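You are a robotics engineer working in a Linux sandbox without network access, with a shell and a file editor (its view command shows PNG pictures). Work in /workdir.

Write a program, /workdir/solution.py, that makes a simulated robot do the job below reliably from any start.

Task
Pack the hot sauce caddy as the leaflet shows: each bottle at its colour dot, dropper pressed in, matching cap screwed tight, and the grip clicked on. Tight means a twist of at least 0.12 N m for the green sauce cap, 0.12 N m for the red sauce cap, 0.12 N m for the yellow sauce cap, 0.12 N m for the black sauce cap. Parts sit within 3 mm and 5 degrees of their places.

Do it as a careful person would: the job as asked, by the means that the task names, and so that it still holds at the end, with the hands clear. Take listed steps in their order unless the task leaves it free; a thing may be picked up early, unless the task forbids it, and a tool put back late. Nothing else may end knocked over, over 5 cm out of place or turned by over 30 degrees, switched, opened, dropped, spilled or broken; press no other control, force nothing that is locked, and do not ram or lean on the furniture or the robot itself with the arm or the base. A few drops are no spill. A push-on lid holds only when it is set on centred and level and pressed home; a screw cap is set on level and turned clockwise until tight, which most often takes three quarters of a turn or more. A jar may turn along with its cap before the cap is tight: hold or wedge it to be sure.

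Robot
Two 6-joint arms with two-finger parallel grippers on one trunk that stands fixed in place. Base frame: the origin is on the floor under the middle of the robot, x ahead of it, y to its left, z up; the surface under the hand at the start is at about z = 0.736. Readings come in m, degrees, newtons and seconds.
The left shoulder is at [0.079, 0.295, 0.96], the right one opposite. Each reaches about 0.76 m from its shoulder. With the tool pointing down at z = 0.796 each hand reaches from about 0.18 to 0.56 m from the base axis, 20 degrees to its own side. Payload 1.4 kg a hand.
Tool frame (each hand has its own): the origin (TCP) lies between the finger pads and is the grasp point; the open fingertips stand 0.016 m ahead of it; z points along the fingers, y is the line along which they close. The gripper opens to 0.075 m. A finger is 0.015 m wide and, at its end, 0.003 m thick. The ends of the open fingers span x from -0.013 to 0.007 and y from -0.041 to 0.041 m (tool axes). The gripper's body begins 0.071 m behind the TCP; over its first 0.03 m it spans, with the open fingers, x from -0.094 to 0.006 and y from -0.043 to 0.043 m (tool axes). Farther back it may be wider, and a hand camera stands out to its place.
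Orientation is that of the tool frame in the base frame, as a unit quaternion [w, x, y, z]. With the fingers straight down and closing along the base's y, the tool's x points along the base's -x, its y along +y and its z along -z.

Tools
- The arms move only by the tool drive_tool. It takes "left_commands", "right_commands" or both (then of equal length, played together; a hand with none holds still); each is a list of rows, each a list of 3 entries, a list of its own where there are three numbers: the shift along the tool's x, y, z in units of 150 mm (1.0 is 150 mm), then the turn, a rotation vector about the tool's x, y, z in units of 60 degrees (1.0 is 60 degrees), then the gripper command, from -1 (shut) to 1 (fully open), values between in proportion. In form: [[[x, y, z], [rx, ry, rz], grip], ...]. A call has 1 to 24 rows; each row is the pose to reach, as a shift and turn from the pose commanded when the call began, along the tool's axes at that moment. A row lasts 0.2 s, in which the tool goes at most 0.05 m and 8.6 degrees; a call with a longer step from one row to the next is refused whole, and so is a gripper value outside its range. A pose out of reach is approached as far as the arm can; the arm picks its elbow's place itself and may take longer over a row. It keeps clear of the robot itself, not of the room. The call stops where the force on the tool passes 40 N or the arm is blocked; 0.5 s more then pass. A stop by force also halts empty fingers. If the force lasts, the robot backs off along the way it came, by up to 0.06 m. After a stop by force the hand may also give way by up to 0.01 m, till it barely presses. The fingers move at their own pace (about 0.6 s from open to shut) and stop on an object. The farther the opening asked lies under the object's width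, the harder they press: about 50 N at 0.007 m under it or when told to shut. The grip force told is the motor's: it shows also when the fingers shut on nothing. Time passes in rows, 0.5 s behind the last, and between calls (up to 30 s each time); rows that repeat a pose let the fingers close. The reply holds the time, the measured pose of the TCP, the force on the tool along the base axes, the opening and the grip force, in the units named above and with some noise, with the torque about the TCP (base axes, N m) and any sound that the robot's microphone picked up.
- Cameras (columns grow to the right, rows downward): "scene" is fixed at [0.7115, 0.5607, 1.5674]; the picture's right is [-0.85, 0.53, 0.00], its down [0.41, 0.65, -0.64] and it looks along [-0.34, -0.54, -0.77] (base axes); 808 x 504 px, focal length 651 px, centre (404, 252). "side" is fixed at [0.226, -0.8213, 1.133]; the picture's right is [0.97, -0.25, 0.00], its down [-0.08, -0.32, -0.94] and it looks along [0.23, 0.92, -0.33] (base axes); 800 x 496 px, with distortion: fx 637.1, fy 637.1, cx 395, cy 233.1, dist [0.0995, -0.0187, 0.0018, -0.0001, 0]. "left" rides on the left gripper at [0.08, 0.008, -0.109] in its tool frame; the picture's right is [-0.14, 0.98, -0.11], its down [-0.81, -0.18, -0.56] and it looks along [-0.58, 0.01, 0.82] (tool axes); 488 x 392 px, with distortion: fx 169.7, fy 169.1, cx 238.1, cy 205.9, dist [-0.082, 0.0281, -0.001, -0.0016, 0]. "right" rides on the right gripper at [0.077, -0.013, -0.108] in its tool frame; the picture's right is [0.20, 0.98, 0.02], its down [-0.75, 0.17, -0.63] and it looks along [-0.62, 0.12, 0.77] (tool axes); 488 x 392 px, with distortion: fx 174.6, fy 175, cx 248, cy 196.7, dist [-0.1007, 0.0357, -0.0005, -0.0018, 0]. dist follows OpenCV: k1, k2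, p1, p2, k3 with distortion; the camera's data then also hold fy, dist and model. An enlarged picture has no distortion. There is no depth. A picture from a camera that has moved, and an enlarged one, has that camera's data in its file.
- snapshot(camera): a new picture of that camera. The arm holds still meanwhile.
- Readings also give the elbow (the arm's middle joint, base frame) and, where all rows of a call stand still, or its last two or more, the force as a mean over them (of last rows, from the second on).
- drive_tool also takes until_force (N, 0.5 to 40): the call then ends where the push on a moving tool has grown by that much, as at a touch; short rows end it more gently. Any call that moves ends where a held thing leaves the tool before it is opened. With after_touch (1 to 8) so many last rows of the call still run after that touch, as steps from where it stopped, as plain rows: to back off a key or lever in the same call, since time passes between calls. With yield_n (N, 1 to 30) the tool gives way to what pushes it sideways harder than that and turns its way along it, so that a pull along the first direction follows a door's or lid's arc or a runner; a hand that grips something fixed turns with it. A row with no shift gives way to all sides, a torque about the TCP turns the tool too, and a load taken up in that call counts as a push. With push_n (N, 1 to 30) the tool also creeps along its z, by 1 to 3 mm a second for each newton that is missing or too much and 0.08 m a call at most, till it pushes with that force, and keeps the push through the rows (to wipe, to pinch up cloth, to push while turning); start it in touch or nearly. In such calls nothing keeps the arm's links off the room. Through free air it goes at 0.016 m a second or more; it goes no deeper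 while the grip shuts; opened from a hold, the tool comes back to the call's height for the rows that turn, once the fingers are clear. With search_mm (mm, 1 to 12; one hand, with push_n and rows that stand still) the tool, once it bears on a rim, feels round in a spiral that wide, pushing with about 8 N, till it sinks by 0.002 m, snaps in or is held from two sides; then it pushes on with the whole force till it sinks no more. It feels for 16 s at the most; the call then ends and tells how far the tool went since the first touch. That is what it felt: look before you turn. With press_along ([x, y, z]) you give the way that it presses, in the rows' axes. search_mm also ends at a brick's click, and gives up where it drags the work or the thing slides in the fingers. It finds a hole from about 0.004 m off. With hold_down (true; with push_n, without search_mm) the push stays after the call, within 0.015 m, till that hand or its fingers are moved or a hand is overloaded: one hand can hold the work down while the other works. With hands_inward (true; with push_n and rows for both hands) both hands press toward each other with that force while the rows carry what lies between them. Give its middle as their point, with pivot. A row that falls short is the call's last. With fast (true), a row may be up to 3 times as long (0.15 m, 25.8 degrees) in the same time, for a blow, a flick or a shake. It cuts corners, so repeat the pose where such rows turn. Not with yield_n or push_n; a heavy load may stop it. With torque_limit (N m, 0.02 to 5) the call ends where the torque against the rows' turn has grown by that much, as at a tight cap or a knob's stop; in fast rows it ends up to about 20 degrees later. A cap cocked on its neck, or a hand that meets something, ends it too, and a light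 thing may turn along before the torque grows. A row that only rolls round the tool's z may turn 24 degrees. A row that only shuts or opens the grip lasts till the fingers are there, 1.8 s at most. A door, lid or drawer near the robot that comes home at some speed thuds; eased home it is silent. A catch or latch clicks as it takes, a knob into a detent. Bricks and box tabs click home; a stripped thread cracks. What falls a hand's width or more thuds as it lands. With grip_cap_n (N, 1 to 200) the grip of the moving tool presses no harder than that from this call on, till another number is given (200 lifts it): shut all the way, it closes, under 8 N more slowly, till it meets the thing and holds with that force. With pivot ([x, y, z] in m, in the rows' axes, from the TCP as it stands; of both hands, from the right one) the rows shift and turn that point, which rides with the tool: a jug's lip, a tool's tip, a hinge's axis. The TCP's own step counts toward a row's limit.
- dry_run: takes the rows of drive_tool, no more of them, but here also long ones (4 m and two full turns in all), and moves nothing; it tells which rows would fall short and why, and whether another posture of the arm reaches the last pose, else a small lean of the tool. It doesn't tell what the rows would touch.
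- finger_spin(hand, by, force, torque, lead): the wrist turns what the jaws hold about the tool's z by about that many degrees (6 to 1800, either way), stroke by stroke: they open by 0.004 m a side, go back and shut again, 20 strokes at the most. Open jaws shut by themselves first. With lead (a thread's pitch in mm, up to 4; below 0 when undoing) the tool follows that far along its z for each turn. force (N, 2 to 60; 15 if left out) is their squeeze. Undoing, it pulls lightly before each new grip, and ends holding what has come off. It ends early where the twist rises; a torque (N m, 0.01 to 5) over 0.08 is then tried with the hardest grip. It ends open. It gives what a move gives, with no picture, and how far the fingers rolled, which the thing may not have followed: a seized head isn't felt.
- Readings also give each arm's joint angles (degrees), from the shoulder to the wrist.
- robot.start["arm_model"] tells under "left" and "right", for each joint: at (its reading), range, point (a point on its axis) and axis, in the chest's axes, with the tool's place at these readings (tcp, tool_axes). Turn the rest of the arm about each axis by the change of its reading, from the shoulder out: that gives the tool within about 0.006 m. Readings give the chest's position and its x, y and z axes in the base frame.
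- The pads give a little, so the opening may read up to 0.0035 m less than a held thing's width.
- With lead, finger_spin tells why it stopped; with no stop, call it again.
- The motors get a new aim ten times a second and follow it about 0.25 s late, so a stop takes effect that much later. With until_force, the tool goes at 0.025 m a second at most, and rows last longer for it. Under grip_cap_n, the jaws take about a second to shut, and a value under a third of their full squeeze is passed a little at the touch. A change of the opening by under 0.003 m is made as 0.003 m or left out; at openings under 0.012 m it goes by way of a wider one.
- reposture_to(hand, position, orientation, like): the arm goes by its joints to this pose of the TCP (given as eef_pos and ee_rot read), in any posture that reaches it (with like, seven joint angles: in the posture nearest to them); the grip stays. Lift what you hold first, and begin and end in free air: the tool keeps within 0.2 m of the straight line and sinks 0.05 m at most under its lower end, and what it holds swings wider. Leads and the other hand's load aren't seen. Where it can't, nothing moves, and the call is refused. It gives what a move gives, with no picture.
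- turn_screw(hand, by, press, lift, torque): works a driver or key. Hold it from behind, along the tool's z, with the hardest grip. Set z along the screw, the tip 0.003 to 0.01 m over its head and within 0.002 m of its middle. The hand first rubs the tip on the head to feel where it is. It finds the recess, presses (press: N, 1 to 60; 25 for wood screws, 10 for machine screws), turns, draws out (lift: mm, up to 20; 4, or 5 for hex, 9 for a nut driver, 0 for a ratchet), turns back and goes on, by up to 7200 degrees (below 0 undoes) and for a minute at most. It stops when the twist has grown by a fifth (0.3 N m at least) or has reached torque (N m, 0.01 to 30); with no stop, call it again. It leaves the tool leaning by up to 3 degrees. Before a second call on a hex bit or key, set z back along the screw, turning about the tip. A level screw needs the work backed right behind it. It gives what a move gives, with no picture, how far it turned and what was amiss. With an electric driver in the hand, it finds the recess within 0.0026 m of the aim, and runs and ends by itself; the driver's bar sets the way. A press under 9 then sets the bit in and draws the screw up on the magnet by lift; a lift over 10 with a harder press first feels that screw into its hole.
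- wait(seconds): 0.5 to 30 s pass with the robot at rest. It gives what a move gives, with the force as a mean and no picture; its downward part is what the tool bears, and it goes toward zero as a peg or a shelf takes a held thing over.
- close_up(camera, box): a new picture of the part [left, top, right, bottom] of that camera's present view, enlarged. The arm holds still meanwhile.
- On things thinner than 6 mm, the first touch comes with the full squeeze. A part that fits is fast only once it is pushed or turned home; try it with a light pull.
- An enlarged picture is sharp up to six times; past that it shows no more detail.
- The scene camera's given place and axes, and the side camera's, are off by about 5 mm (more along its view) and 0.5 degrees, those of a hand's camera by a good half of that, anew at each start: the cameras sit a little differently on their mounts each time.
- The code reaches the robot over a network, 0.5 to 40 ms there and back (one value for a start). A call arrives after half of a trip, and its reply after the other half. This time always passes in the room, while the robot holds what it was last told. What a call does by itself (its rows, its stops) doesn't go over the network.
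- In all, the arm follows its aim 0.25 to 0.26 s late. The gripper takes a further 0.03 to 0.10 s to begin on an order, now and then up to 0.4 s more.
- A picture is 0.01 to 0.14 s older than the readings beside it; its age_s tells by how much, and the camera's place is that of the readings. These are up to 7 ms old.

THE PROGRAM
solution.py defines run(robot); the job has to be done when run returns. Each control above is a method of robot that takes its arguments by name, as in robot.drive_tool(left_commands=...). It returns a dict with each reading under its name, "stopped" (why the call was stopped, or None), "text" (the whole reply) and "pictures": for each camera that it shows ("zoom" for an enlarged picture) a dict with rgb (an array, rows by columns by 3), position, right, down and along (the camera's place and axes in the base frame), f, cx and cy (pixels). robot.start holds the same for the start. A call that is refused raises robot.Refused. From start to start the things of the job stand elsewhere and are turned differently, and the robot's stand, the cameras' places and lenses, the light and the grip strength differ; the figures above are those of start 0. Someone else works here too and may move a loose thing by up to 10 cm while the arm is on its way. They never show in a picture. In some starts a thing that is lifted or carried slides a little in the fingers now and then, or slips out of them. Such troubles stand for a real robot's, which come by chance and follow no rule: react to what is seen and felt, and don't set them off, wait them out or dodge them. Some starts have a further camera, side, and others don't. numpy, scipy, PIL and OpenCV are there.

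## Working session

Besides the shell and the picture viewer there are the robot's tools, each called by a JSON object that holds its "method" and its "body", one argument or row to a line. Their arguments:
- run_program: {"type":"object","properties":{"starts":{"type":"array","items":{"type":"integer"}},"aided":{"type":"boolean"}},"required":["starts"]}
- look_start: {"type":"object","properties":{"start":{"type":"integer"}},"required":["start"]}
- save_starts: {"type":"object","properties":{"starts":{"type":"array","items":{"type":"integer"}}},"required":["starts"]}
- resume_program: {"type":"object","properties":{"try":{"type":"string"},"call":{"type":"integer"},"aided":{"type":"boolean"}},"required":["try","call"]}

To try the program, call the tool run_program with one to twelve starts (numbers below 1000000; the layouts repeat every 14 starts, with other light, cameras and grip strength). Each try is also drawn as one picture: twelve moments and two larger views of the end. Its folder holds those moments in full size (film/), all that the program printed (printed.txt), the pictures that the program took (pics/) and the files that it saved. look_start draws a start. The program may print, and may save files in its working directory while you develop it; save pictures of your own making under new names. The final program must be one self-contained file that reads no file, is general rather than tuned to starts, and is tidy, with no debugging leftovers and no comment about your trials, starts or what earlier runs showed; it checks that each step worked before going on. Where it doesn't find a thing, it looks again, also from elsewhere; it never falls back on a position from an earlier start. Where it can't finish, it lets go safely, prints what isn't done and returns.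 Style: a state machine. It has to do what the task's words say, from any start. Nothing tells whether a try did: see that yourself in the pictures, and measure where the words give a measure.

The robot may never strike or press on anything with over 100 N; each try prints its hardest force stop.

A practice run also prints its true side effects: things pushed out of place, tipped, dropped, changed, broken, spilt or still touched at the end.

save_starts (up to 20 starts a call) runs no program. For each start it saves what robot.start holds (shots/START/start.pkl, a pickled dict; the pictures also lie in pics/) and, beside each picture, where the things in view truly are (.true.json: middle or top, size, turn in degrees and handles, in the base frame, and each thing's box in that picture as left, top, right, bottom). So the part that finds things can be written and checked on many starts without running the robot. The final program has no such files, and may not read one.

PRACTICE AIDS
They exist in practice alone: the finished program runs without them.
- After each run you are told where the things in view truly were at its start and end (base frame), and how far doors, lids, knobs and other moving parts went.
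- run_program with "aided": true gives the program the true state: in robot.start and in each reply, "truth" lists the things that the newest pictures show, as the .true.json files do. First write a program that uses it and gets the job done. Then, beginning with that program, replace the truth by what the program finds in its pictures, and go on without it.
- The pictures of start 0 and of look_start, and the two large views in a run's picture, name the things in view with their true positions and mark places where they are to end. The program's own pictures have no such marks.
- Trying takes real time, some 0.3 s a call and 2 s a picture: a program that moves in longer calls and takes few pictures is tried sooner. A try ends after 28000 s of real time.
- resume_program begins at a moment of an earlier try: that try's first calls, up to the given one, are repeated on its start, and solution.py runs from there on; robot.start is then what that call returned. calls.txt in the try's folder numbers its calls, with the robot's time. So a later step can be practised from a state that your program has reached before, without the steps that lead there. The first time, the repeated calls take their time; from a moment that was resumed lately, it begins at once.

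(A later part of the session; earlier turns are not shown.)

```bash
cd /workdir && cat src/80_job.py; cat devlib.py
```

```text
# ---------------------------------------------------------------- the job

class State(Enum):
    SURVEY = auto()
    CADDY = auto()
    DOTS = auto()
    DIVIDERS = auto()
    BOTTLES = auto()
    DROPPERS = auto()
    CAPS = auto()
    TIGHTEN = auto()
    GRIP = auto()
    INSPECT = auto()
    RECOVER = auto()
    GIVE_UP = auto()
    DONE = auto()


class Job:
    """The state machine. Each state does one piece of work, checks it, and names the next state."""

    TRIES, TROUBLES = 10, 25

    def __init__(self, robot):
        self.robot, self.station = robot, Station(robot)
        self.worker = Worker(self.station)
        self.planner = self.worker.planner
        self.tries, self.troubles, self.eyes = Counter(), 0, []
        self.berth, self.votes = None, np.zeros((len(CELLS), len(COLOURS)))

    def run(self, state=State.SURVEY):
        while state is not State.DONE:
            checkpoint(self, state)  # DEV
            try:
                state = getattr(self, state.name.lower())()
            except (Trouble, self.robot.Refused) as trouble:
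                print(f"{state.name}: {trouble}")
                debug("TROUBLE", state.name, trouble)  # DEV
                self.troubles += 1
                if state is State.GIVE_UP:
                    break
                state = State.RECOVER if self.troubles < self.TROUBLES else State.GIVE_UP
        print("Not done: " + ", ".join(self.undone()) if self.undone() else "The caddy is packed.")

    def undone(self):
        return [f"{part} (not tight)" if part.fitted else str(part) for part in self.station.parts
                if part.base and not part.done]

    def survey(self):
        """Looks over the table from a new vantage, checks what is known and searches for what isn't."""
        station, worker, first = self.station, self.worker, not self.eyes
        for arm in station.arms:
            arm.opening = arm.opening if arm.held else 0.04
            worker.travel(arm, self.planner.vantage(arm, station.workspace(0.1), self.eyes[-6:]))
            self.eyes.append(arm.mount.world()[:3, 3])
            if first:
                station.calibrate_mount(arm)
        worker.arm = None
        for part in station.known():
            if part.kind.grasps and part.known and not part.done and part.frame.parent not in station.arms:
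                self.check_on(part)
        missing = [part for part in station.parts if not part.found]
        if any(part.kind.grasps for part in missing):
            search = Search(station)
            for part in missing:
                search.find(part)
                debug("found" if part.found else "MISSING", versus(station, part))  # DEV
        again = first and not all(part.found for part in station.parts if part.kind.grasps)
        return State.SURVEY if again else State.CADDY

    def check_on(self, part):
        """Looks for a loose part at and near its last place, and notes if it is gone."""
        station = self.station
        if not self.worker.sight(part):
            part.frame.loosen(spread(5, 4, 0.25 / part.radius, 0.3 / part.radius) * (part.kind not in GROUNDED))
            part.found = station.locate(part, station.photograph(part, []), least=2) > 0
        if part is station.caddy and not part.found and not station.low.entered:
            part.fitted = False
        if part.entered and not (part.found and part.in_seat()):
            part.entered = part.fitted = False
            station.attach(part, station.table, spread(1, 1, 2, 2))

    def caddy(self):
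        """Brings the caddy to where both hands can work on it."""
        caddy, worker = self.station.caddy, self.worker
        if not caddy.found:
            raise Trouble("the caddy isn't in sight")
        if not caddy.fitted:
            if caddy.frame.parent is self.station.table:
                self.berth = self.planner.berthing()
                debug("berth %.1f" % self.berth.cost, self.berth.goal[:3, 3] / MM, heading(self.berth.goal[:3, 0]) / DEG) if np.isfinite(self.berth.cost) else 0  # DEV
                worker.take(caddy, self.berth)
            worker.engage(self.berth.arm)
            worker.put_down(self.berth.goal)
            caddy.fitted, worker.arm = True, None
        return State.DOTS

    def dots(self):
        """Reads the colour dots on the caddy's floor and walls, and so gives each bottle its place."""
        station, caddy = self.station, self.station.caddy
        if any(bottle.place[:2].any() for bottle in station.bottles):
            return State.DIVIDERS
        views = station.photograph(caddy, [])
        for votes, cell in zip(self.votes, CELLS):
            colours = station.colours(apply(caddy.sized, DOTS * (*cell, 1)), views)
            votes += np.bincount(np.argmax([likeness(colours, colour) for colour in COLOURS], 0), minlength=len(COLOURS))
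        orders = sorted((self.votes[order, range(len(order))].sum(), order)
                        for order in itertools.permutations(range(len(CELLS))))
        debug("dots", self.votes.tolist(), orders[-2:])  # DEV
        if orders[-1][0] - orders[-2][0] < 8:
            raise Trouble("the colour dots can't be told apart")
        for bottle, k in zip(station.bottles, orders[-1][1]):
            bottle.place[:2] = np.multiply(CELLS[k], (DOT_X, DOT_Y))
        return State.DIVIDERS

    def dividers(self):
        return State.DIVIDERS if self.fit_next([self.station.low, self.station.tall]) else State.BOTTLES

    def bottles(self):
        return State.BOTTLES if self.fit_next(self.easiest_first(self.station.bottles)) else State.DROPPERS

    def droppers(self):
        return State.DROPPERS if self.fit_next(self.easiest_first(self.station.droppers)) else State.CAPS

    def caps(self):
        if any(cap.fitted and not cap.tight for cap in self.station.caps):
            return State.TIGHTEN
        return State.CAPS if self.fit_next(self.easiest_first(self.station.caps)) else State.GRIP

    def tighten(self):
        """One hand holds a bottle while the other screws its cap tight."""
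        worker, cap = self.worker, next(cap for cap in self.station.caps if cap.fitted and not cap.tight)
        self.count_try(cap)
        bottle, plan = cap.base, self.planner.screwing(cap)
        if not np.isfinite(plan.cost):
            raise Trouble(f"the hands can't get at the {cap}")
        debug("screwing", cap, plan.turner.side, "cost %.1f slant %.0f stroke %d" % (plan.cost, 180 - tilt_of(plan.stroke[0]) / DEG, 5 * len(plan.stroke) - 5))  # DEV
        worker.grasp(bottle, plan)
        worker.screw(cap, plan)
        worker.arm = plan.arm
        worker.let_go()
        worker.require(bottle.base, bottle)
        self.judge(bottle)
        return State.BOTTLES

    def grip(self):
        return State.GRIP if self.fit_next([self.station.grip]) else State.INSPECT

    def inspect(self):
        """With the hands clear, checks once more what may have shifted."""
        station, worker = self.station, self.worker
        for arm in station.arms:
            worker.stand_aside(arm)
        worker.sight(station.caddy)
        for part in (station.tall, station.grip, *station.bottles):
            if worker.sight(part):
                self.judge(part)
        return State.DIVIDERS if self.undone() else State.DONE

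    def recover(self):
        """Backs the hands off, the upper one first, and notes what they have lost."""
        station, worker = self.station, self.worker
        station.call("wait", seconds=1)
        station.mishaps += [arm.world() for arm in station.arms]
        for arm in sorted(station.arms, key=lambda arm: -arm.world()[2, 3]):
            worker.arm, part = arm, arm.held
            arm.regain_aim()
            if part and arm.gap < min(0.5 * arm.width, 3 * MM):
                debug("LOST", part)  # DEV
                station.attach(part, station.table, spread(1, 1, 1, 1))
                part.found, arm.held = False, None
            if arm.held:
                worker.draw_back()
            else:
                worker.let_go()
                if station.caddy.found:
                    worker.stand_aside(arm)
        worker.arm = None
        return State.CADDY if any(arm.held for arm in station.arms) and worker.sight(station.caddy) else State.SURVEY

    def give_up(self):
        """Lets go safely and takes the hands clear."""
        for arm in sorted(self.station.arms, key=lambda arm: -arm.world()[2, 3]):
            self.worker.arm = arm
            arm.regain_aim()
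            self.worker.put_aside() if arm.held else self.worker.let_go()
            self.worker.stand_aside(arm)
        return State.DONE

    # fitting one part

    @staticmethod
    def easiest_first(parts):
        return sorted(parts, key=lambda part: (not isinstance(part.frame.parent, Arm), not part.entered, not part.found,
                                               tilt_of(part.pose) > 10 * DEG, part.centre[0]))

    def count_try(self, part):
        self.tries[part] += 1
        if self.tries[part] > self.TRIES:
            self.troubles = self.TROUBLES
            raise Trouble(f"the {part} has been tried too often")

    def fit_next(self, parts):
        """Has one go at the first of some parts that isn't in its place; tells whether there was one."""
        worker, part = self.worker, next((part for part in parts if not part.fitted), None)
        if not part:
            return False
        self.count_try(part)
        if not part.found:
            raise Trouble(f"the {part} isn't in sight")
        if part.entered and part.fitting.clicks:
            worker.push_home(part)
        elif self.fetch(part):
            worker.insert()
        self.judge(part)
        return True

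    def fetch(self, part):
        """Takes a part so that it can go to its seat, or else makes that easier; tells which."""
        worker, planner = self.worker, self.planner
        for arm in self.station.arms:
            if arm.held:
                worker.engage(arm)
                afresh = self.tries[part] % 3 == 0 and part.kind is not TALL_DIVIDER
                if arm.held is part and not afresh and np.isfinite(planner.seating(arm)).any():
                    return True
                worker.put_aside()
        direct = planner.delivery(part)
        if direct.cost > 4 and self.make_way(part):
            return False
        plan = direct if direct.cost < 7 or part.entered else min(direct, planner.staging(part), key=lambda p: p.cost)
        debug("fetch", part, "direct %.1f plan %.1f" % (direct.cost, plan.cost), *((plan.arm.side, plan.hold[:3, 3] / MM, "slant %.0f" % (180 - tilt_of(plan.hold) / DEG), "goal", plan.goal[:3, 3] / MM, plan.goal[2, :3]) if np.isfinite(plan.cost) else ()))  # DEV
        worker.take(part, plan)
        if plan is not direct:
            worker.put_down(plan.goal)
        return plan is direct

    def make_way(self, part):
        """Moves a loose neighbour aside if a part is much easier to take without it; tells whether it did."""
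        station, effort = self.station, self.planner.effort(part)
        for other in station.known():
            loose = other.base and not other.entered and other not in (part, station.tall, station.low)
            if loose and norm((other.centre - part.centre)[:2]) < 0.14:
                if Planner(station, without=other).effort(part) < min(effort - 2.5, 0.7 * effort):
                    plan = self.planner.staging(other, shun=(part, station.caddy))
                    debug("make way", other, plan.cost)  # DEV
                    if np.isfinite(plan.cost):
                        self.worker.take(other, plan)
                        self.worker.put_down(plan.goal)
                        return True
        return False

    def judge(self, part):
        """Notes whether a part sits well, and if so, ties it to its seat."""
        misfit, seat = part.misfit(), part.seat
        home = part.clicked or misfit.above < (0.9 if part.fitting.clicks else 2.4) * MM
        part.entered = part.entered and part.in_seat()
        centred = misfit.aside < np.interp(self.tries[part], (3, 8), (2 * MM, 2.8 * MM))
        part.fitted = part.entered and home and centred and misfit.tilt < 4 * DEG
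        debug("judge", part, part.fitted, offset(part))  # DEV
        if part.fitted and part.kind is not TALL_DIVIDER:
            aside = (inv(seat) @ part.pose)[:3, 3] * [1, 1, 0] * (part.kind is BOTTLE)
            self.station.attach(part, part.base.frame, part.play / 3, seat @ pose(p=aside))
        elif not part.entered:
            self.station.attach(part, self.station.table, spread(1, 1, 1, 1))


def run(robot):
    Job(robot).run()
# dev helpers executed after the sources
import sys,time,pickle,traceback
np.set_printoptions(precision=1,suppress=True,linewidth=200,floatmode='fixed')
DEV=SimpleNamespace(log=None,n=0,calls=0,truth=[],pics=True)
def debug(*a):
    if DEV.log is None: DEV.log=open('log.txt','w')
    print('[%d]'%DEV.calls,*a,file=DEV.log,flush=True)
def debug_fit(st,body,first,traces):
    e=st.estimator; x=e.x; out=[]; sur=e.surprise if traces else 0
    for t0 in first:
        view=t0.view; DEV.n+=1; cam=([k for k,c in st.cameras.items() if c.frame is view.frame] or['?'])[0]
        rel=lambda:apply(inv(view.frame.world()),[body.centre])[0]; e.x=e.kept; a=rel(); e.x=x; d=norm(rel()-a)
        ok=[t for t in traces if t.view is view]; f=ok[0] if ok else Trace(view,body,st.blockers())
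        if not ok:
            f.merit=0
            if len(f.ids): f.search(4); f.equations(1.3)
        out.append('#%d %s %s%.2f/%.1f d%.1f'%(DEV.n,cam[:2],'' if ok else '!',f.merit,t0.share,d/MM))
        if not DEV.pics: continue
        im=view.rgb.copy()
        for t,c in((t0,(255,0,255)),(f,(0,255,255))):
            for p in t.pixels: cv2.circle(im,tuple((p*16).astype(int)),8 if t is t0 else 14,c,-1,cv2.LINE_AA,4)
        lo=np.maximum(t0.pixels.min(0)-60,0).astype(int); hi=(t0.pixels.max(0)+60).astype(int); im=im[lo[1]:hi[1],lo[0]:hi[0]].copy()
        cv2.putText(im,'%d %.2f'%(DEV.n,f.merit),(3,14),0,.5,(255,255,0),1)
        os.makedirs('fits',exist_ok=True); cv2.imwrite('fits/%04d.jpg'%DEV.n,im[...,::-1],[1,90])
    debug('  fit',body if isinstance(body,Part) else 'other','x2 %.0f'%sur,' '.join(out))
class Spy:
    def __init__(s,robot): s.r=robot; s.start=robot.start; s.Refused=robot.Refused
    def __getattr__(s,n):
        def f(**k):
            r=getattr(s.r,n)(**k); DEV.calls+=1; DEV.last=r; DEV.time=r.get('time',getattr(DEV,'time',0))
            if r.get('truth'):
                new={t['name'] for t in r['truth']}; DEV.truth=r['truth']+[t for t in DEV.truth if t['name'] not in new]
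            if r.get('stopped'): debug('STOPPED',r['stopped'])
            for l in r['text'].split('\n'):
                if n not in('close_up','snapshot') and 'joints allow' not in l and not l.startswith(('time','left_e','right_e','left_f','right_f','left_g','right_g','left_j','right_j','left_m','right_m','chest','truth')): debug('TEXT',l[:300])
            return r
        return f
def true_pose(t,kind,scale):
    R=rot(2,t['yaw']*DEG)@rot(1,t['tilt']*DEG)
    return pose(R,t['centre']-R@(kind.shape.centre*scale))
def seed(st,truth,noise=3):
    scale=[t for t in truth if t['name']=='tall divider'][0]['size'][2]/.176; dr=iter(st.droppers)
    for t in truth:
        n=t['name']; w=n.split()
        p={'sauce caddy':st.caddy,'low divider':st.low,'tall divider':st.tall,'caddy grip':st.grip}.get(n) or (next(dr) if n=='dropper insert' else st.bottles[w[0]] if w[-1]=='bottle' else st.caps[w[0]] if w[-1]=='cap' else None)
        if p: st.attach(p,st.table,spread(noise,noise if p is not st.caddy else 0,.2,noise),true_pose(t,p.kind,scale)); p.found=True
        if p is st.caddy: st.table.T[2,3]=t['foot_top_z'][0]; p.frame.T[2,3]=0
    return scale
def show(p): T=p.pose; return '%s %s yaw %.1f tilt %.1f'%(p,p.centre/MM,heading(T[:3,0])/DEG,tilt_of(T)/DEG)
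def versus(st,p):
    c=[t for t in DEV.truth if t['name'].split()[-1] in (p.kind.name.split()[-1],'insert' if p.kind is DROPPER else '')]
    if not c: return show(p)
    t=min(c,key=lambda t:norm(t['centre']-p.centre)); return show(p)+' | true %s yaw %s tilt %s'%(np.array(t['centre'])/MM,t['yaw'],t['tilt'])
def offline(s):
    import dev_util
    st=Station(SimpleNamespace(start=dev_util.load(s))); DEV.truth=dev_util.truth(s); st.estimator.size=seed(st,DEV.truth); return st
def debug_move(a,start,path,sense,shy,free):
    with open('moves.pkl','ab') as f: pickle.dump(dict(call=DEV.calls,side=a.side,start=start,path=np.array(path),sense=sense,shy=shy,free=free,q=a.q,aim=a.aim,push=a.push,extra=a.extra,lead=a.lead(a.q,sense),held=str(a.held),force=a.force,torque=a.torque,who=sys._getframe(2).f_code.co_name),f)
def offset(part):
    E=inv(part.seat)@part.pose; return '%s t%s'%(E[:3,3]/MM,E[:2,2]/DEG)+('' if part.kind.round else ' y%.1f'%((heading(E[:3,0])/DEG+90)%180-90))
def _names(robot):
    d={n:v for n,v in globals().items() if isinstance(v,(type,Kind)) and n!='SimpleNamespace'}; d.update({n+'.shape':v.shape for n,v in list(d.items()) if isinstance(v,Kind)}); d['robot']=robot; return d
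def checkpoint(job,state):
    ids={id(v):n for n,v in _names(job.robot).items()}; os.makedirs('ck',exist_ok=True)
    with open('ck/%04d.pkl'%DEV.calls,'wb') as f:
        p=pickle.Pickler(f); p.persistent_id=lambda o:ids.get(id(o)); p.dump((job,state.name,DEV.calls,DEV.truth))
    _libc.malloc_trim(0); import resource
    if DEV.calls!=getattr(DEV,'ck',-1) or state.name in('DONE','GIVE_UP'): debug('STATE',state.name,'t %.0f cpu %.0f mb %d'%(getattr(DEV,'time',0),time.process_time(),resource.getrusage(0).ru_maxrss//1000))
    DEV.ck=DEV.calls
def restore(robot,file):
    names=_names(robot); u=pickle.Unpickler(open(glob.glob(file)[0],'rb')); u.persistent_load=names.get
    job,state,DEV.calls,DEV.truth=u.load(); upgrade(job); return job,State[state]
def dev_run(robot,hook=None):
    robot=Spy(robot); DEV.start=int(os.getcwd().split('start')[-1].split('_')[0])
    if str(DEV.start) in open('/workdir/noside.txt').read().split(): robot.start.get('pictures',{}).pop('side',None)
    try:
        if robot.start.get('time',1)>0:
            job,state=restore(robot,open('/workdir/resume.txt').read().strip()); job.station.call('wait',seconds=.5)
        else: job,state=Job(robot),State.SURVEY
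        if hook: hook(job)
        job.run(state)
    except Exception: debug(traceback.format_exc()); print(traceback.format_exc()[-150:])
def resume(robot,file,make=lambda r:Station(r)):
    file=glob.glob('/workdir/runs/'+file+'.pkl')[0]; d=pickle.load(open(file,'rb')); now=robot.start
    robot.start=d.get('start') or pickle.load(open('/workdir/shots/%s/start.pkl'%file.split('start')[1].split('/')[0],'rb'))
    made=make(robot); st=getattr(made,'station',made); e=st.estimator; m=e.members; e.P=np.pad(d['P'],(0,len(e.x)-len(d['P']))); e.size=d['size']
    for f,s in zip(m[:m.index(st.table)+1],d['members']):
        if isinstance(f,Frame): f.parent=None if s['parent'] is None else m[s['parent']]; f.T=s['T']
        else: f.__dict__.update(s); f.held=None if s['held'] is None else st.parts[s['held']]
    for a in st.arms: a.read(now)
    DEV.more=d['more']; return made
def assembled(st,x,y,yaw,capz=124):
    s=st.scale*MM; c=st.caddy.frame; z=np.zeros(6); c.place(st.table,pose(rot(2,yaw*DEG),(x,y,0)),z)
    st.low.frame.place(c,pose(rot(2,np.pi/2),(0,0,FLOOR*s)),z); st.tall.frame.place(c,pose(p=(0,0,FLOOR*s)),z)
    for col,cell,d in zip(COLOURS,CELLS,st.droppers):
        b=st.bottles[col].frame; b.place(c,pose(p=np.array([*cell,1])*(DOT_X,DOT_Y,FLOOR)*s),z); d.frame.place(b,pose(p=132.5*s*UP),z); st.caps[col].frame.place(b,pose(p=capz*s*UP),z)
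def replay(s,k=0,st=None,make=lambda r:Station(r)):
    d=sorted(glob.glob('/workdir/runs/*_start%d/survey0.pkl'%s))[-1].rsplit('/',1)[0]; S=pickle.load(open(d+'/survey%d.pkl'%k,'rb')); cache={}; made=None
    if st is None: made=resume(SimpleNamespace(start=S['last']),d.split('/')[-1]+'/aside%d'%k,make); st=getattr(made,'station',made)
    else:
        for a in st.arms: a.read(S['last'])
    def close_up(camera,box):
        c=st.cameras[camera]; zoom=c.size[0]/(box[2]-box[0]); f=c.f*zoom; hi=bool(f>1.15*S['panos'][camera,False]['f'] and (camera,True) in S['panos']); p=S['panos'][camera,hi]; DEV.calls+=1
        if (camera,hi) not in cache: cache[camera,hi]=cv2.imread(d+'/pano%d_%s_%d.jpg'%(k,camera,hi))[...,::-1].copy()
        m=((np.array(box[:2])+box[2:])/2-c.centre)/c.f; u=m
        for _ in range(9): r2=min(u@u,3); u=m/(1+c.bulge[0]*r2+c.bulge[1]*r2**2)
        cen=c.size/2-u*f; g=f/p['f']; sh=cen-.5-g*(np.array([p['cx'],p['cy']])-.5)
        if abs(g-1)<.03: g=1.; f=p['f']; sh=np.round(cen-np.array([p['cx'],p['cy']])); cen=sh+[p['cx'],p['cy']]
        return {'pictures':{'zoom':dict(rgb=cv2.warpAffine(cache[camera,hi],np.column_stack([g*np.eye(2),sh]),c.size.tolist()),f=f,cx=cen[0],cy=cen[1])}}
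    for n,c in st.cameras.items(): c.panorama=lambda pts,n=n,c=c:View(dict(S['panos'][n,False],rgb=cv2.imread(d+'/pano%d_%s_0.jpg'%(k,n))[...,::-1]),c.frame)
    st.robot.close_up=close_up; DEV.truth=S['truth']; return made or st

import ctypes,fcntl
_libc=ctypes.CDLL('libc.so.6')
_survey=Job.survey
def _locked(job):
    f=None
    while not f and any(not p.found and p.kind.grasps for p in job.station.parts):
        for k in range(3):
            g=open('/tmp/slot%d'%k,'w')
            try: fcntl.flock(g,fcntl.LOCK_EX|fcntl.LOCK_NB); f=g; break
            except OSError: g.close()
        else: import select; select.select([],[],[],2)
    try: return _survey(job)
    finally: _libc.malloc_trim(0); f and f.close()
Job.survey=_locked
def fake_read(arm,q,gap=.06):
    T=arm.forward(q); s=arm.side
    arm.read({s+'_joint angles':np.insert(q/DEG,2,0),s+'_ee_rot':np.roll(Rotation.from_matrix(T[:3,:3]).as_quat(),1),s+'_eef_pos':T[:3,3],'chest position':np.array([0,0,.96]),s+'_finger_gap':gap,s+'_ft_torque':[0,0,0],s+'_force':[0,0,0]})
def picture_of(run,call):
    import json
    d='/workdir/runs/'+run; calls=[l.split() for l in open(d+'/calls.txt')]; k=[int(c[0]) for c in calls if c[-1]=='close_up'].index(call)
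    f=sorted(glob.glob(d+'/pics/*zoom*.png'),key=lambda f:int(f.split('/')[-1].split('_')[0]))[k]
    p=json.load(open(f[:-4]+'.json')); p['rgb']=cv2.imread(f)[...,::-1].copy(); return p
def upgrade(job):
    st=job.station
    if not hasattr(st,'trunk'):
        st.trunk=Body(trunk_shape(),Frame(st.estimator)); st.mishaps=[]
    job.planner.without=None
    for p in st.parts: p.__dict__.setdefault('misses',0)
def topview(st,mark=None,label=''):
    im=np.full((330,560,3),255,np.uint8); px=lambda p:np.int32(np.column_stack([(.4-p[:,1])*700,(.75-p[:,0])*700]))
    for p in sorted(st.known(),key=lambda p:(p is mark,bool(p.kind.grasps))):
        h=cv2.convexHull(px(apply(p.sized,p.shape.vertices))); cv2.polylines(im,[h],True,(255,0,0) if p is mark else (0,0,0),1+(p is mark))
        if p.kind is PARTS_BOARD:
            for q in px(apply(p.sized,p.shape.points)): cv2.circle(im,tuple(q),0,(0,120,0))
    cv2.putText(im,label,(3,14),0,.5,(0,0,255),1); return im
```

```bash
cd /workdir && sed -n 1,135p src/20_vision.py; sed -n '/^class Kind/,$p' src/30_kit.py
```

```text
# ---------------------------------------------------------------- estimation

class Frame:
    """An uncertain pose in a parent frame; the estimator holds six errors for it."""

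    def __init__(self, estimator, parent=None, T=np.eye(4), sigma=np.zeros(6)):
        self.estimator, self.slots = estimator, estimator.add(self, 6)
        self.place(parent, T, sigma)

    def place(self, parent, T, sigma):
        self.parent, self.T = parent, np.array(T)
        self.estimator.reset(self.slots, sigma)

    def loosen(self, sigma):
        self.estimator.P[self.slots, self.slots] += np.diag(np.square(sigma))

    def local(self):
        x = self.estimator.x[self.slots]
        return pose(to_matrix(x[3:]) @ self.T[:3, :3], self.T[:3, 3] + x[:3]) if x.any() else self.T

    def world(self):
        return self.parent.world() @ self.local() if self.parent else self.local()

    def absorb(self):
        self.T = self.local()

    def twist(self):
        """How the frame moves in the world (about the world's origin) with each error."""
        M = self.parent.twist() if self.parent else np.zeros((6, len(self.estimator.x)))
        R = self.parent.world()[:3, :3] if self.parent else np.eye(3)
        own = np.kron(np.eye(2), R)
        own[:3, 3:] = cross_matrix(self.world()[:3, 3]) @ R
        M[:, self.slots] += own
        return M


def spread(xy, z, tilt, yaw):
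    """A frame's six standard deviations, from mm and degrees."""
    return np.array([xy * MM, xy * MM, z * MM, tilt * DEG, tilt * DEG, yaw * DEG])


class Estimator:
    """A Kalman filter over the errors of all frames and the kit's size.

    x is the estimate being tried; it is drawn toward the kept one, whose covariance is P.
    """

    def __init__(self):
        self.x, self.kept, self.P = np.zeros(1), np.zeros(1), np.array([[0.06 ** 2]])
        self.size, self.members = 1.0, []

    @property
    def scale(self):
        return self.size * np.exp(self.x[0])

    def add(self, member, count):
        self.members.append(member)
        self.restore((np.pad(self.x, (0, count)), np.pad(self.P, (0, count))))
        return slice(len(self.x) - count, len(self.x))

    def reset(self, slots, sigma):
        self.fade(slots, 0, sigma)

    def fade(self, slots, keep, sigma):
        self.P[slots, :] *= keep
        self.P[:, slots] *= keep
        self.P[slots, slots] += np.diag(np.square(sigma)) * (1 - keep ** 2)

    def solve(self, H, g):
        """One Gauss-Newton step on measurements with information H and pull g."""
        used = np.flatnonzero(np.diag(H) > 1e-6)
        H = H[np.ix_(used, used)]
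        damping = inv(np.eye(len(used)) + H @ self.P[np.ix_(used, used)])
        pull = damping @ (g[used] + H @ (self.x - self.kept)[used])
        self.x = self.kept + self.P[:, used] @ pull
        self.surprise, self.gain = pull @ (self.x - self.kept)[used], (damping @ H, used)

    def outcome(self):
        """The state that the last step has led to."""
        gain, used = self.gain
        P = self.P - self.P[:, used] @ gain @ self.P[used]
        return self.x, (P + P.T) / 2

    def state(self):
        return self.kept, self.P

    def restore(self, state):
        self.kept, self.P = state
        self.x = self.kept

    def commit(self):
        for member in self.members:
            member.absorb()
        self.size = self.scale
        self.restore((np.zeros(len(self.x)), self.P))


class Body:
    """A shape in a frame."""

    def __init__(self, shape, frame, offset=np.eye(4)):
        self.shape, self.frame, self.offset = shape, frame, offset

    @property
    def scale(self):
        return self.frame.estimator.scale if self.shape.scaled else 1.0

    @property
    def pose(self):
        return self.frame.world() @ self.offset

    @property
    def sized(self):
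        return self.pose * [self.scale, self.scale, self.scale, 1]

    @property
    def centre(self):
        return apply(self.sized, [self.shape.centre])[0]

    @property
    def radius(self):
        return self.shape.radius * self.scale

    def hides(self, points, eye, grow):
        hidden = np.zeros(len(points), bool)
        sized = self.sized
        centre = apply(sized, [self.shape.centre])[0]
        near = norm(np.cross(unit(points - eye), centre - eye)) < self.radius + 2 * abs(grow)
        if near.any():
            local = apply(inv(sized), np.vstack([points[near], eye]))
            hidden[near] = self.shape.hides(local[:-1], local[-1], grow)
        return hidden

class Kind:
    """A shape with its symmetric turns about z, and the ways it can be held and can rest.

    It is searched for in steps of its grain; its core is some points inside it that show its tint.
    If it is hollow, its mouth is some points in the opening and some on the rim round it.
    """

    def __init__(self, name, shape, turns, grain, tint, core, weight=0.0, grasps=(), rests=(), mouth=()):
        self.name, self.shape, self.weight, self.grasps, self.mouth = name, shape, weight, grasps, mouth
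        self.grain, self.tint, self.core = grain * MM, tint, corners(*core) * MM
        self.round, self.turns = turns > 2, pose(rot(2, np.arange(turns) * 2 * np.pi / turns))
        self.cloud, self.height = shape.cloud(max(12 * MM, shape.radius / 9)), shape.vertices[:, 2].max()
        self.rests, self.small, self.rise = [np.eye(3), *rests], shape.radius < 0.03, 0.015 if self.round else 0.024

    def resting(self, R, scale, middle):
        """The pose, turned by R, that has a middle point over the origin and the lowest point level with it."""
        p = -R @ middle
        p[2] = -(self.shape.vertices @ R[2]).min()
        return pose(R, p * scale)


CADDY = Kind("caddy", caddy_shape(), 2, 8, "dark wood", ((-45, 0, 45), (-40, 0, 40), (25,)), 2.6,
             [g for x in (-40, -20, 20, 40) for g in from_above(x, 56, 24, 7.9, 0, abs(x) / 100)
              + from_above(x, -56, 24, 7.9, 0, abs(x) / 100)
              + from_above(62, x * 0.85, 24, 7.9, np.pi / 2, abs(x) / 100)
              + from_above(-62, x * 0.85, 24, 7.9, np.pi / 2, abs(x) / 100)])
LOW_DIVIDER = Kind("low divider", low_divider_shape(), 2, 4.5, "pale wood", ((-40, -20, 20, 40), (0,), (33,)), 0.2,
                   [g for x, z in ((17, 23), (32, 25), (47, 28)) for u in (-1, 1)
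                    for g in from_above(u * x, 0, z, 5.9, 0, (x - 17) / 60, np.r_[-38 * DEG, SLANTS, 58 * DEG])]
                   + edgewise((-18, 18), 45.6, -2), [lying(90, 0), lying(90)])
TALL_DIVIDER = Kind("tall divider", tall_divider_shape(), 2, 5.5, "pale wood", ((-15, 15), (0,), (60, 150)), 0.7,
                    from_above(0, 0, 140, 5.9) + from_above(0, 0, 152, 49.6, np.pi / 2, 0.6)
                    + from_aside(163, 49.6, -4, np.pi / 2), [lying(90, 0)])
GRIP = Kind("grip", grip_shape(), 2, 5, "dark wood", ((-33, -11, 11, 33), (-5, 5), (14,)), 0.3,
            from_above(0, 0, 5, 21.6) + from_aside(12, 21.6, 0) + edgewise((0,), 23.4, -6),
            [lying(90, 0), lying(90), lying(180)], [corners(range(-20, 21, 5), y, (0,)) for y in ((0,), (-7, 7))])
BOTTLE = Kind("bottle", bottle_shape(), 24, 5.5, None, ((-7, 7), (-7, 7), (78, 98)), 2.2,
              from_above(0, 0, 118, 22.4, slants=np.r_[SLANTS, 60 * DEG, 68 * DEG]) + from_aside(66, 42.7, 6),
              [lying(91)])
SHOULDER_GRASPS = [Grasp((-2, 0, 109), -s * DEG, 28.5) for s in (84, 80, 75, 68, 60, 52)]
CAPPED_GRASPS = from_above(0, 0, SCREWED_DOWN + 12, 27.8)
CAP_GRASPS = from_above(0, 0, 15, 27.8, slants=np.array([0, 7, 14, 21, 28, 36, 44]) * DEG)
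CAP = Kind("cap", cap_shape(), 24, 3.5, None, ((-7, 7), (-7, 7), (8, 23)), 0.05,
           from_above(0, 0, 12, 27.8) + from_aside(17, 27.8, 1), [lying(90), lying(180)],
           [8 * circle(12), 12.7 * circle(24)])
DROPPER = Kind("dropper", dropper_shape(), 24, 2.5, "white", ((-4, 4), (-4, 4), (8, 14)), 0.02,
               from_above(0, 0, 10.2, 12.8) + from_aside(7.3, 20.4, -1), [lying(50), lying(122), lying(180)])
BOARD = Kind("board", board_shape(), 2, 10, "pale wood", ((-110, 0, 110), (-85, 85), (9,)))
PARTS_BOARD = Kind("parts board", parts_board_shape(), 1, 10, "pale wood", ((-120, 0, 120), (-90, 90), (9,)))
LEAFLET = Kind("leaflet", leaflet_shape(), 1, 16, "white", ((0,), (-200, -100, 0, 100, 200), (0,)))
LEAFLET.core = np.vstack([LEAFLET.core + share * np.array([0.152, 0, 0.264]) for share in (0.05, 0.35, 0.85)])
GROUNDED = (CADDY, BOARD, PARTS_BOARD, LEAFLET)


# The height (mm) and turn (degrees) of a seat on its base, how deep the part enters it (mm), how closely it
# is lined up for that (mm), how hard the fingers that hold it may press (N), and whether it clicks home.
Fitting = namedtuple("Fitting", "height turn depth play force clicks")
FITTINGS = {LOW_DIVIDER: Fitting(FLOOR, 90, RIM - FLOOR, 0.45, 8, False),
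            TALL_DIVIDER: Fitting(FLOOR, 0, RIM - FLOOR, 0.45, 8, False),
            BOTTLE: Fitting(FLOOR, 0, RIM - FLOOR, 0.8, 0, False),
            DROPPER: Fitting(MOUTH - 5.8, 0, 5.8, 0.5, 18, True),
            CAP: Fitting(130, 0, 11, 0.5, 4, False),
            GRIP: Fitting(HEAD_TOP - 11.5, 0, 11.5, 0.4, 33, True)}


class Part(Body):
    """A thing on the table, in a hand or fitted to its base."""

    def __init__(self, kind, frame, colour=None, base=None):
        super().__init__(kind.shape, frame)
        self.kind, self.colour, self.base, self.misses = kind, colour, base, 0
        self.place = np.array([0, 0, self.fitting.height if self.fitting else 0.0])
        self.found = self.entered = self.fitted = self.clicked = self.tight = False

    def __str__(self):
        return f"{self.colour} {self.kind.name}" if self.colour else self.kind.name

    @property
    def fitting(self):
        return FITTINGS.get(self.kind)

    @property
    def known(self):
        return self.found and (not self.entered or self.base.known)

    @property
    def done(self):
        return self.tight if self.kind is CAP else self.fitted and self.base is not None

    def rides_on(self, parts):
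        """Whether the part is one of some parts, or sits on one of them."""
        return self in parts or (self.entered and self.base.rides_on(parts))

    @property
    def seat(self):
        """The pose that the part is to have on its base."""
        return self.base.pose @ pose(rot(2, self.fitting.turn * DEG), self.place * MM * self.scale)

    @property
    def releases(self):
        """The heights over its seat at which the part may be let go; the low divider slides home by itself."""
        return np.array([0, 0.012, 0.022] if self.kind is LOW_DIVIDER and not self.entered else [0]) * self.scale

    @property
    def depth(self):
        return self.fitting.depth * MM * self.scale

    @property
    def play(self):
        """How far the part may shift unseen where it rests."""
        if not self.entered:
            return spread(1.5, 0.05, 0.03, 1) if self.kind in GROUNDED else spread(2, 0.3, 0.2, 2)
        return {BOTTLE: spread(1.5, 0.1, 0.1, 0), TALL_DIVIDER: spread(0.3, 0.1, 0.6, 0.2)}.get(
            self.kind, spread(0.1, 0.1, 0.1, 0.1))

    def spot(self):
        """The place under the part's middle on which it rests."""
        points = apply(self.sized, self.kind.cloud)
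        return np.r_[points[:, :2].mean(0), points[:, 2].min()]

    def misfit(self):
        """How far the part is from its seat: sideways, upward and in tilt."""
        T = inv(self.seat) @ self.pose
        return SimpleNamespace(aside=norm(T[:2, 3]), above=T[2, 3], tilt=tilt_of(T))

    def in_seat(self):
        """Whether the part has at least begun to enter its seat."""
        misfit = self.misfit()
        return misfit.aside < 8 * MM and -0.012 < misfit.above < self.depth and misfit.tilt < 12 * DEG
```

```bash
cd /workdir && cat tmp/cal10.py; cat ed.py; ls runs | tail -20; df -h . | tail -1
```

```text
import sys; sys.argv=sys.argv[:1]; exec(open('/workdir/tmp/cal.py').read())
np.set_printoptions(precision=1)
for d in DS:
    st=Station(SimpleNamespace(start=dev_util.load(0))); a=st.arms[d.a.side=='right']; a.mount.T=d.M.copy(); e=st.estimator; e.reset(a.mount.slots,spread(1,1,.2,.2)); X=[]
    for i,(q,s,C) in enumerate(zip(d.Q,d.S,d.C)):
        fake_read(a,q); a.sense=s; R=d.R[6*i:6*i+6,6*i:6*i+6].copy(); R[:3,:3]-=.9*d.R[:3,-6:-3] if 0 else 0; R=np.diag([.3e-3]*3+[.06*DEG]*3)**2
        for it in range(4):
            T=a.mount.world(); M=a.mount.twist(); M[:3]-=cross_matrix(T[:3,3])@M[3:]; r=np.r_[(C-T)[:3,3],to_rotvec(C[:3,:3]@T[:3,:3].T)]
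            if not it: X.append((r@inv(M@e.P@M.T+R)@r,norm(r[:3])/MM))
            e.solve(M.T@inv(R)@M,M.T@inv(R)@r)
        e.restore(e.outcome()); e.commit()
    X=np.array(X); print(d.name,'chi',X[:4,0],np.percentile(X[:,0],[50,90,100]),'mm',X[:4,1],np.percentile(X[4:,1],[50,90,100]),a.errors[:6]/DEG,a.errors[6:7]*10,a.errors[7:10]/MM,a.errors[10:13]/DEG)
    T=a.predict(d.Q); print('   ik',[np.percentile(norm((a.predict(a.rough_solve(T,n))-T)[:,:3,3])/MM,[50,90,100]) for n in(1,2,3,7)])
T=np.tile(T,(100,1,1)); t=time.time(); a.rough_solve(T); print(time.time()-t); t=time.time(); [a.solve(T[0]) for _ in range(100)]; print(time.time()-t)
import glob
def sub(name,a,b,count=1):
    p=glob.glob(f'/workdir/src/*{name}*.py')[0] if '.' not in name else '/workdir/'+name
    s=open(p).read(); assert a in s,(name,a[:60]); open(p,'w').write(s.replace(a,b) if count==0 else s.replace(a,b,count))
def between(name,a,b,new):
    p=glob.glob(f'/workdir/src/*{name}*.py')[0] if '.' not in name else '/workdir/'+name
    s=open(p).read(); i=s.index(a); j=s.index(b,i+1) if b else len(s); open(p,'w').write(s[:i]+new+s[j:])
038_start6
038_start7
038_start8
038_start9
039_start0
040_start0
040_start1
041_start15
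041_start17
041_start19
041_start20
041_start21
041_start22
041_start23
041_start24
041_start26
041_start27
042_start19
042_start22
042_start24
/dev/vda        252G  5.9G   76G   8% /
```

```bash
cd /workdir && cat tmp/cal.py; cat tmp/cal9.py | head -60; time python tmp/cal10.py
```

```text
__name__='x'; exec(open('/workdir/tmp/rp.py').read())
from scipy.optimize import least_squares
import dev_util
np.set_printoptions(precision=2)
ST=Station(SimpleNamespace(start=dev_util.load(0)))
def data(s,side):
    out,P=pickle.load(open('/workdir/runs/042_start%d/cal.pkl'%s,'rb')); O=[o for o in out if o['side']==side and o['k']>=3]
    ix=np.concatenate([np.arange(o['slots'].start,o['slots'].stop) for o in O]); a=ST.arms[side=='right']
    Q=np.array([o['q'] for o in O]); S=np.array([o['sense'] for o in O]); C=np.array([o['T'] for o in O])
    return SimpleNamespace(a=a,Q=Q,S=S,C=C,R=P[np.ix_(ix,ix)],M=O[0]['mount'],name='%d%s'%(s,side[0]))
DS=[data(s,side) for s in(19,22,24) for side in('left','right')]
def lev(d,m=(-.04,0,-.14)): return d.a.levers(d.Q,m)
def fit(d,feats,jit=.05):
    # feats: list of (joint, values, sd, name)
    n=len(d.Q); B=np.zeros((n,6,len(feats)))
    for k,f in enumerate(feats): B[:,f[0],k]=f[1]*DEG
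    sg=np.r_[[3]*3,[.3]*3,[25]*3,[.4]*3,[f[2] for f in feats]]
    R=d.R.copy()
    for i,q in enumerate(d.Q):
        J=d.a.jacobian(q); T=d.a.forward(q); J[:3]-=cross_matrix(T[:3,:3]@d.M[:3,3])@J[3:]; R[6*i:6*i+6,6*i:6*i+6]+=J@J.T*(jit*DEG)**2+np.diag([.15e-3]*3+[.02*DEG]*3)**2
    Wt=inv(np.linalg.cholesky(R))
    def res(x):
        G=pose(p=x[6:9]*MM+(.4,0,.8))@pose(to_matrix(x[9:12]*DEG))@pose(p=(-.4,0,-.8))
        T=G@d.a.forward(d.Q+B@x[12:])@d.M@pose(to_matrix(x[3:6]*DEG),x[:3]*MM); d.G=G; d.Mx=d.M@pose(to_matrix(x[3:6]*DEG),x[:3]*MM)
        return np.c_[(d.C-T)[:,:3,3],to_rotvec(d.C[:,:3,:3]@T[:,:3,:3].transpose(0,2,1))]
    r=least_squares(lambda x:np.r_[Wt@res(x).ravel(),x/sg],np.zeros(len(sg)),loss='soft_l1',f_scale=2.5); e=res(r.x)
    d.jres=wrap(d.a.joints_for(inv(d.G)@d.C@inv(d.Mx))-d.Q-B@r.x[12:])/DEG
    return r.cost*2,r.x,e
def base(d):
    L=lev(d); return [(j,1,3,'o%d'%j) for j in range(6)]+[(j,L[:,j],(0,2,3,6,20)[j],'s%d'%j) for j in range(1,5)]+[(j,d.S[:,j],.2,'b%d'%j) for j in range(6)]
def cands(d):
    Q=d.Q; c=[]; Ls={'h':lev(d),'z':lev(d,(-.044,0,0))-lev(d,(-.044,0,-.1)),'x':lev(d,(.056,0,0))-lev(d,(-.044,0,0)),'y':lev(d,(-.044,.1,0))-lev(d,(-.044,0,0))}
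    for j in range(6):
        for k in range(6):
            c+=[(j,Q[:,k]-Q[:,k].mean(),2,'j%d lin%d'%(j,k))]
        c+=[(j,f(m*Q[:,j]),2,'j%d %s%d'%(j,f.__name__,m)) for f in(np.sin,np.cos) for m in(1,2,3)]
        if j: c+=[(j,L[:,j],10,'j%d lev %s'%(j,n)) for n,L in Ls.items()]+[(j,np.tanh(Ls['h'][:,j]/.004),1,'j%d sgnlev'%j)]
    return c
if 'go' in sys.argv:
  for d in DS:
    c,x,e=fit(d,base(d)); print(d.name,len(d.Q),'chi %.0f'%c,e.std(0)/([MM]*3+[DEG]*3),'jres',d.jres.std(0),'\n   o',x[12:18],'s',x[18:22],'b',x[22:],'G',x[6:12])
  chosen=[]
  for it in range(4):
    names=[c[3] for c in cands(DS[0])]; b0=np.array([fit(d,base(d)+[cands(d)[k] for k in chosen])[0] for d in DS])
    Cs=[cands(d) for d in DS]; g=np.array([[fit(d,base(d)+[c[k] for k in chosen+[i]])[0] for d,c in zip(DS,Cs)] for i in range(len(names))]); g=b0-g
    o=np.argsort(-g.sum(1))[:4]; print('chi',np.int32(b0)); [print('  ',names[i],np.int32(g[i])) for i in o]; chosen.append(o[0])
    print('  values',np.array([fit(d,base(d)+[c[k] for k in chosen])[1][-1] for d,c in zip(DS,Cs)]))
import sys; sys.argv=sys.argv[:1]; exec(open('/workdir/tmp/cal8.py').read())
z8=pickle.load(open('cal8.pkl','rb')); g=z8[:13]; X=z8[13:].reshape(6,-1)
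def kabsch(d,x,h,g):
    a=d.a; P=corners(*[(-1,0,1)]*3)*h[3:6]+[h[0],h[1],h[2]]; P[:,1]*=-a.sign; az=heading(P-a.base)*h[6]
    Q=a.joints_for(pose(rot(2,az)@DOWN@rot(1,-h[7]),P)); dq=(x[12:18]+a.levers(Q)*np.r_[0,g[2:6],0])*DEG; e=(jac(a,Q)@dq[...,None])[:,:3,0]
    A=np.vstack([np.c_[np.eye(3),-cross_matrix(p-(.4,-.2*a.sign,.85))] for p in P]); return -np.linalg.lstsq(A,e.ravel(),rcond=None)[0]/np.repeat([MM,DEG],3)
h0=np.array([.36,.2,.85,.08,.15,.05,0,0])
def f(z):
    h,g2=z[:8],np.r_[z[8:20],0]
    return np.concatenate([np.r_[d.Wt@model(d,x,g2,'QCm').ravel(),x/sg,(x[6:12]-kabsch(d,x,h,g2))/np.repeat([1.5,.15],3)] for d,x in zip(DS,z[20:].reshape(6,-1))]+[(h-h0)/[.1,.1,.1,.05,.1,.05,1,.3]])
z0=np.r_[h0,g[:12],X.ravel()]; ns=[len(d.Q)*6+N+6 for d in DS]; sp=np.zeros((sum(ns)+8,len(z0)),bool); sp[:,:20]=1
for k in range(6): sp[sum(ns[:k]):sum(ns[:k+1]),20+N*k:20+N+N*k]=1
r=least_squares(f,z0,lambda z:approx_derivative(f,z,'2-point',abs_step=1e-4,sparsity=sp).toarray(),loss='soft_l1',f_scale=2.5,max_nfev=40); z=r.x; print(2*r.cost,z[:8],z[8:20])
for d,x in zip(DS,z[20:].reshape(6,-1)): print(d.name,x[6:12],'-k',x[6:12]-kabsch(d,x,z[:8],z[8:20]),'o',x[12:18])
19l chi [4.0 3.5 1.9 2.4] [ 2.1  5.6 12.9] mm [7.6 1.9 1.1 1.1] [0.6 1.0 1.8] [ 0.0  0.2  0.4  2.1  2.3 -1.4] [9.5] [ 1.5  1.6 -3.9] [-0.1  0.3 -0.1]
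   ik [array([0.5, 1.0, 3.8]), array([0.0, 0.2, 0.3]), array([0.0, 0.0, 0.1]), array([0.0, 0.0, 0.0])]
19r chi [4.9 3.8 2.7 4.5] [ 3.8 13.1 25.2] mm [10.2  1.3  1.7  1.6] [0.9 1.6 3.7] [-0.9  1.1  0.6  4.5  1.0 -0.6] [10.4] [ 2.5  0.8 -3.6] [ 0.6  0.2 -0.3]
   ik [array([1.8, 2.6, 2.8]), array([0.1, 0.2, 0.3]), array([0.0, 0.0, 0.0]), array([0.0, 0.0, 0.0])]
22l chi [7.6 1.2 3.6 4.0] [3.1 6.0 8.8] mm [7.7 1.0 2.5 1.3] [0.6 1.1 1.3] [-0.0  0.0  0.2  0.3  0.8 -5.1] [9.3] [-1.5  1.1 -4.4] [ 0.1 -0.4  0.5]
   ik [array([0.3, 0.5, 0.7]), array([0.0, 0.1, 0.1]), array([0.0, 0.0, 0.0]), array([0.0, 0.0, 0.0])]
22r chi [1.8 2.5 3.4 1.2] [  2.5   7.5 174.6] mm [3.9 0.9 1.3 0.6] [0.7 1.1 7.3] [ 0.0  0.3  0.5 -0.5 -1.3  2.5] [9.0] [ 1.0  0.9 -4.3] [-0.1  0.3  0.2]
   ik [array([0.2, 0.3, 0.7]), array([0.0, 0.0, 0.1]), array([0.0, 0.0, 0.0]), array([0.0, 0.0, 0.0])]
24l chi [5.9 3.9 4.2 2.8] [ 2.3  5.8 71.8] mm [12.7  0.4  1.1  0.4] [0.5 0.9 3.5] [-0.6  0.3  0.2  1.0 -1.2 -2.1] [10.2] [3.6 4.7 0.1] [-0.1  0.2 -0.1]
   ik [array([0.3, 1.0, 2.0]), array([0.0, 0.1, 0.4]), array([0.0, 0.0, 0.1]), array([0.0, 0.0, 0.0])]
24r chi [10.9  2.4  3.9 15.8] [ 18.6  97.2 191.1] mm [12.7  0.7  1.3  2.9] [2.3 4.1 5.9] [ 1.0  1.1 -0.9  6.8  1.4 -2.2] [9.1] [1.0 0.5 1.0] [-0.4  0.4  0.3]
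   ik [array([2.6, 3.4, 9.2]), array([0.1, 0.2, 1.2]), array([0.0, 0.0, 0.2]), array([0.0, 0.0, 0.0])]
0.01949000358581543
0.18783259391784668
real	0m2.182s
user	0m2.107s
sys	0m0.056s
```

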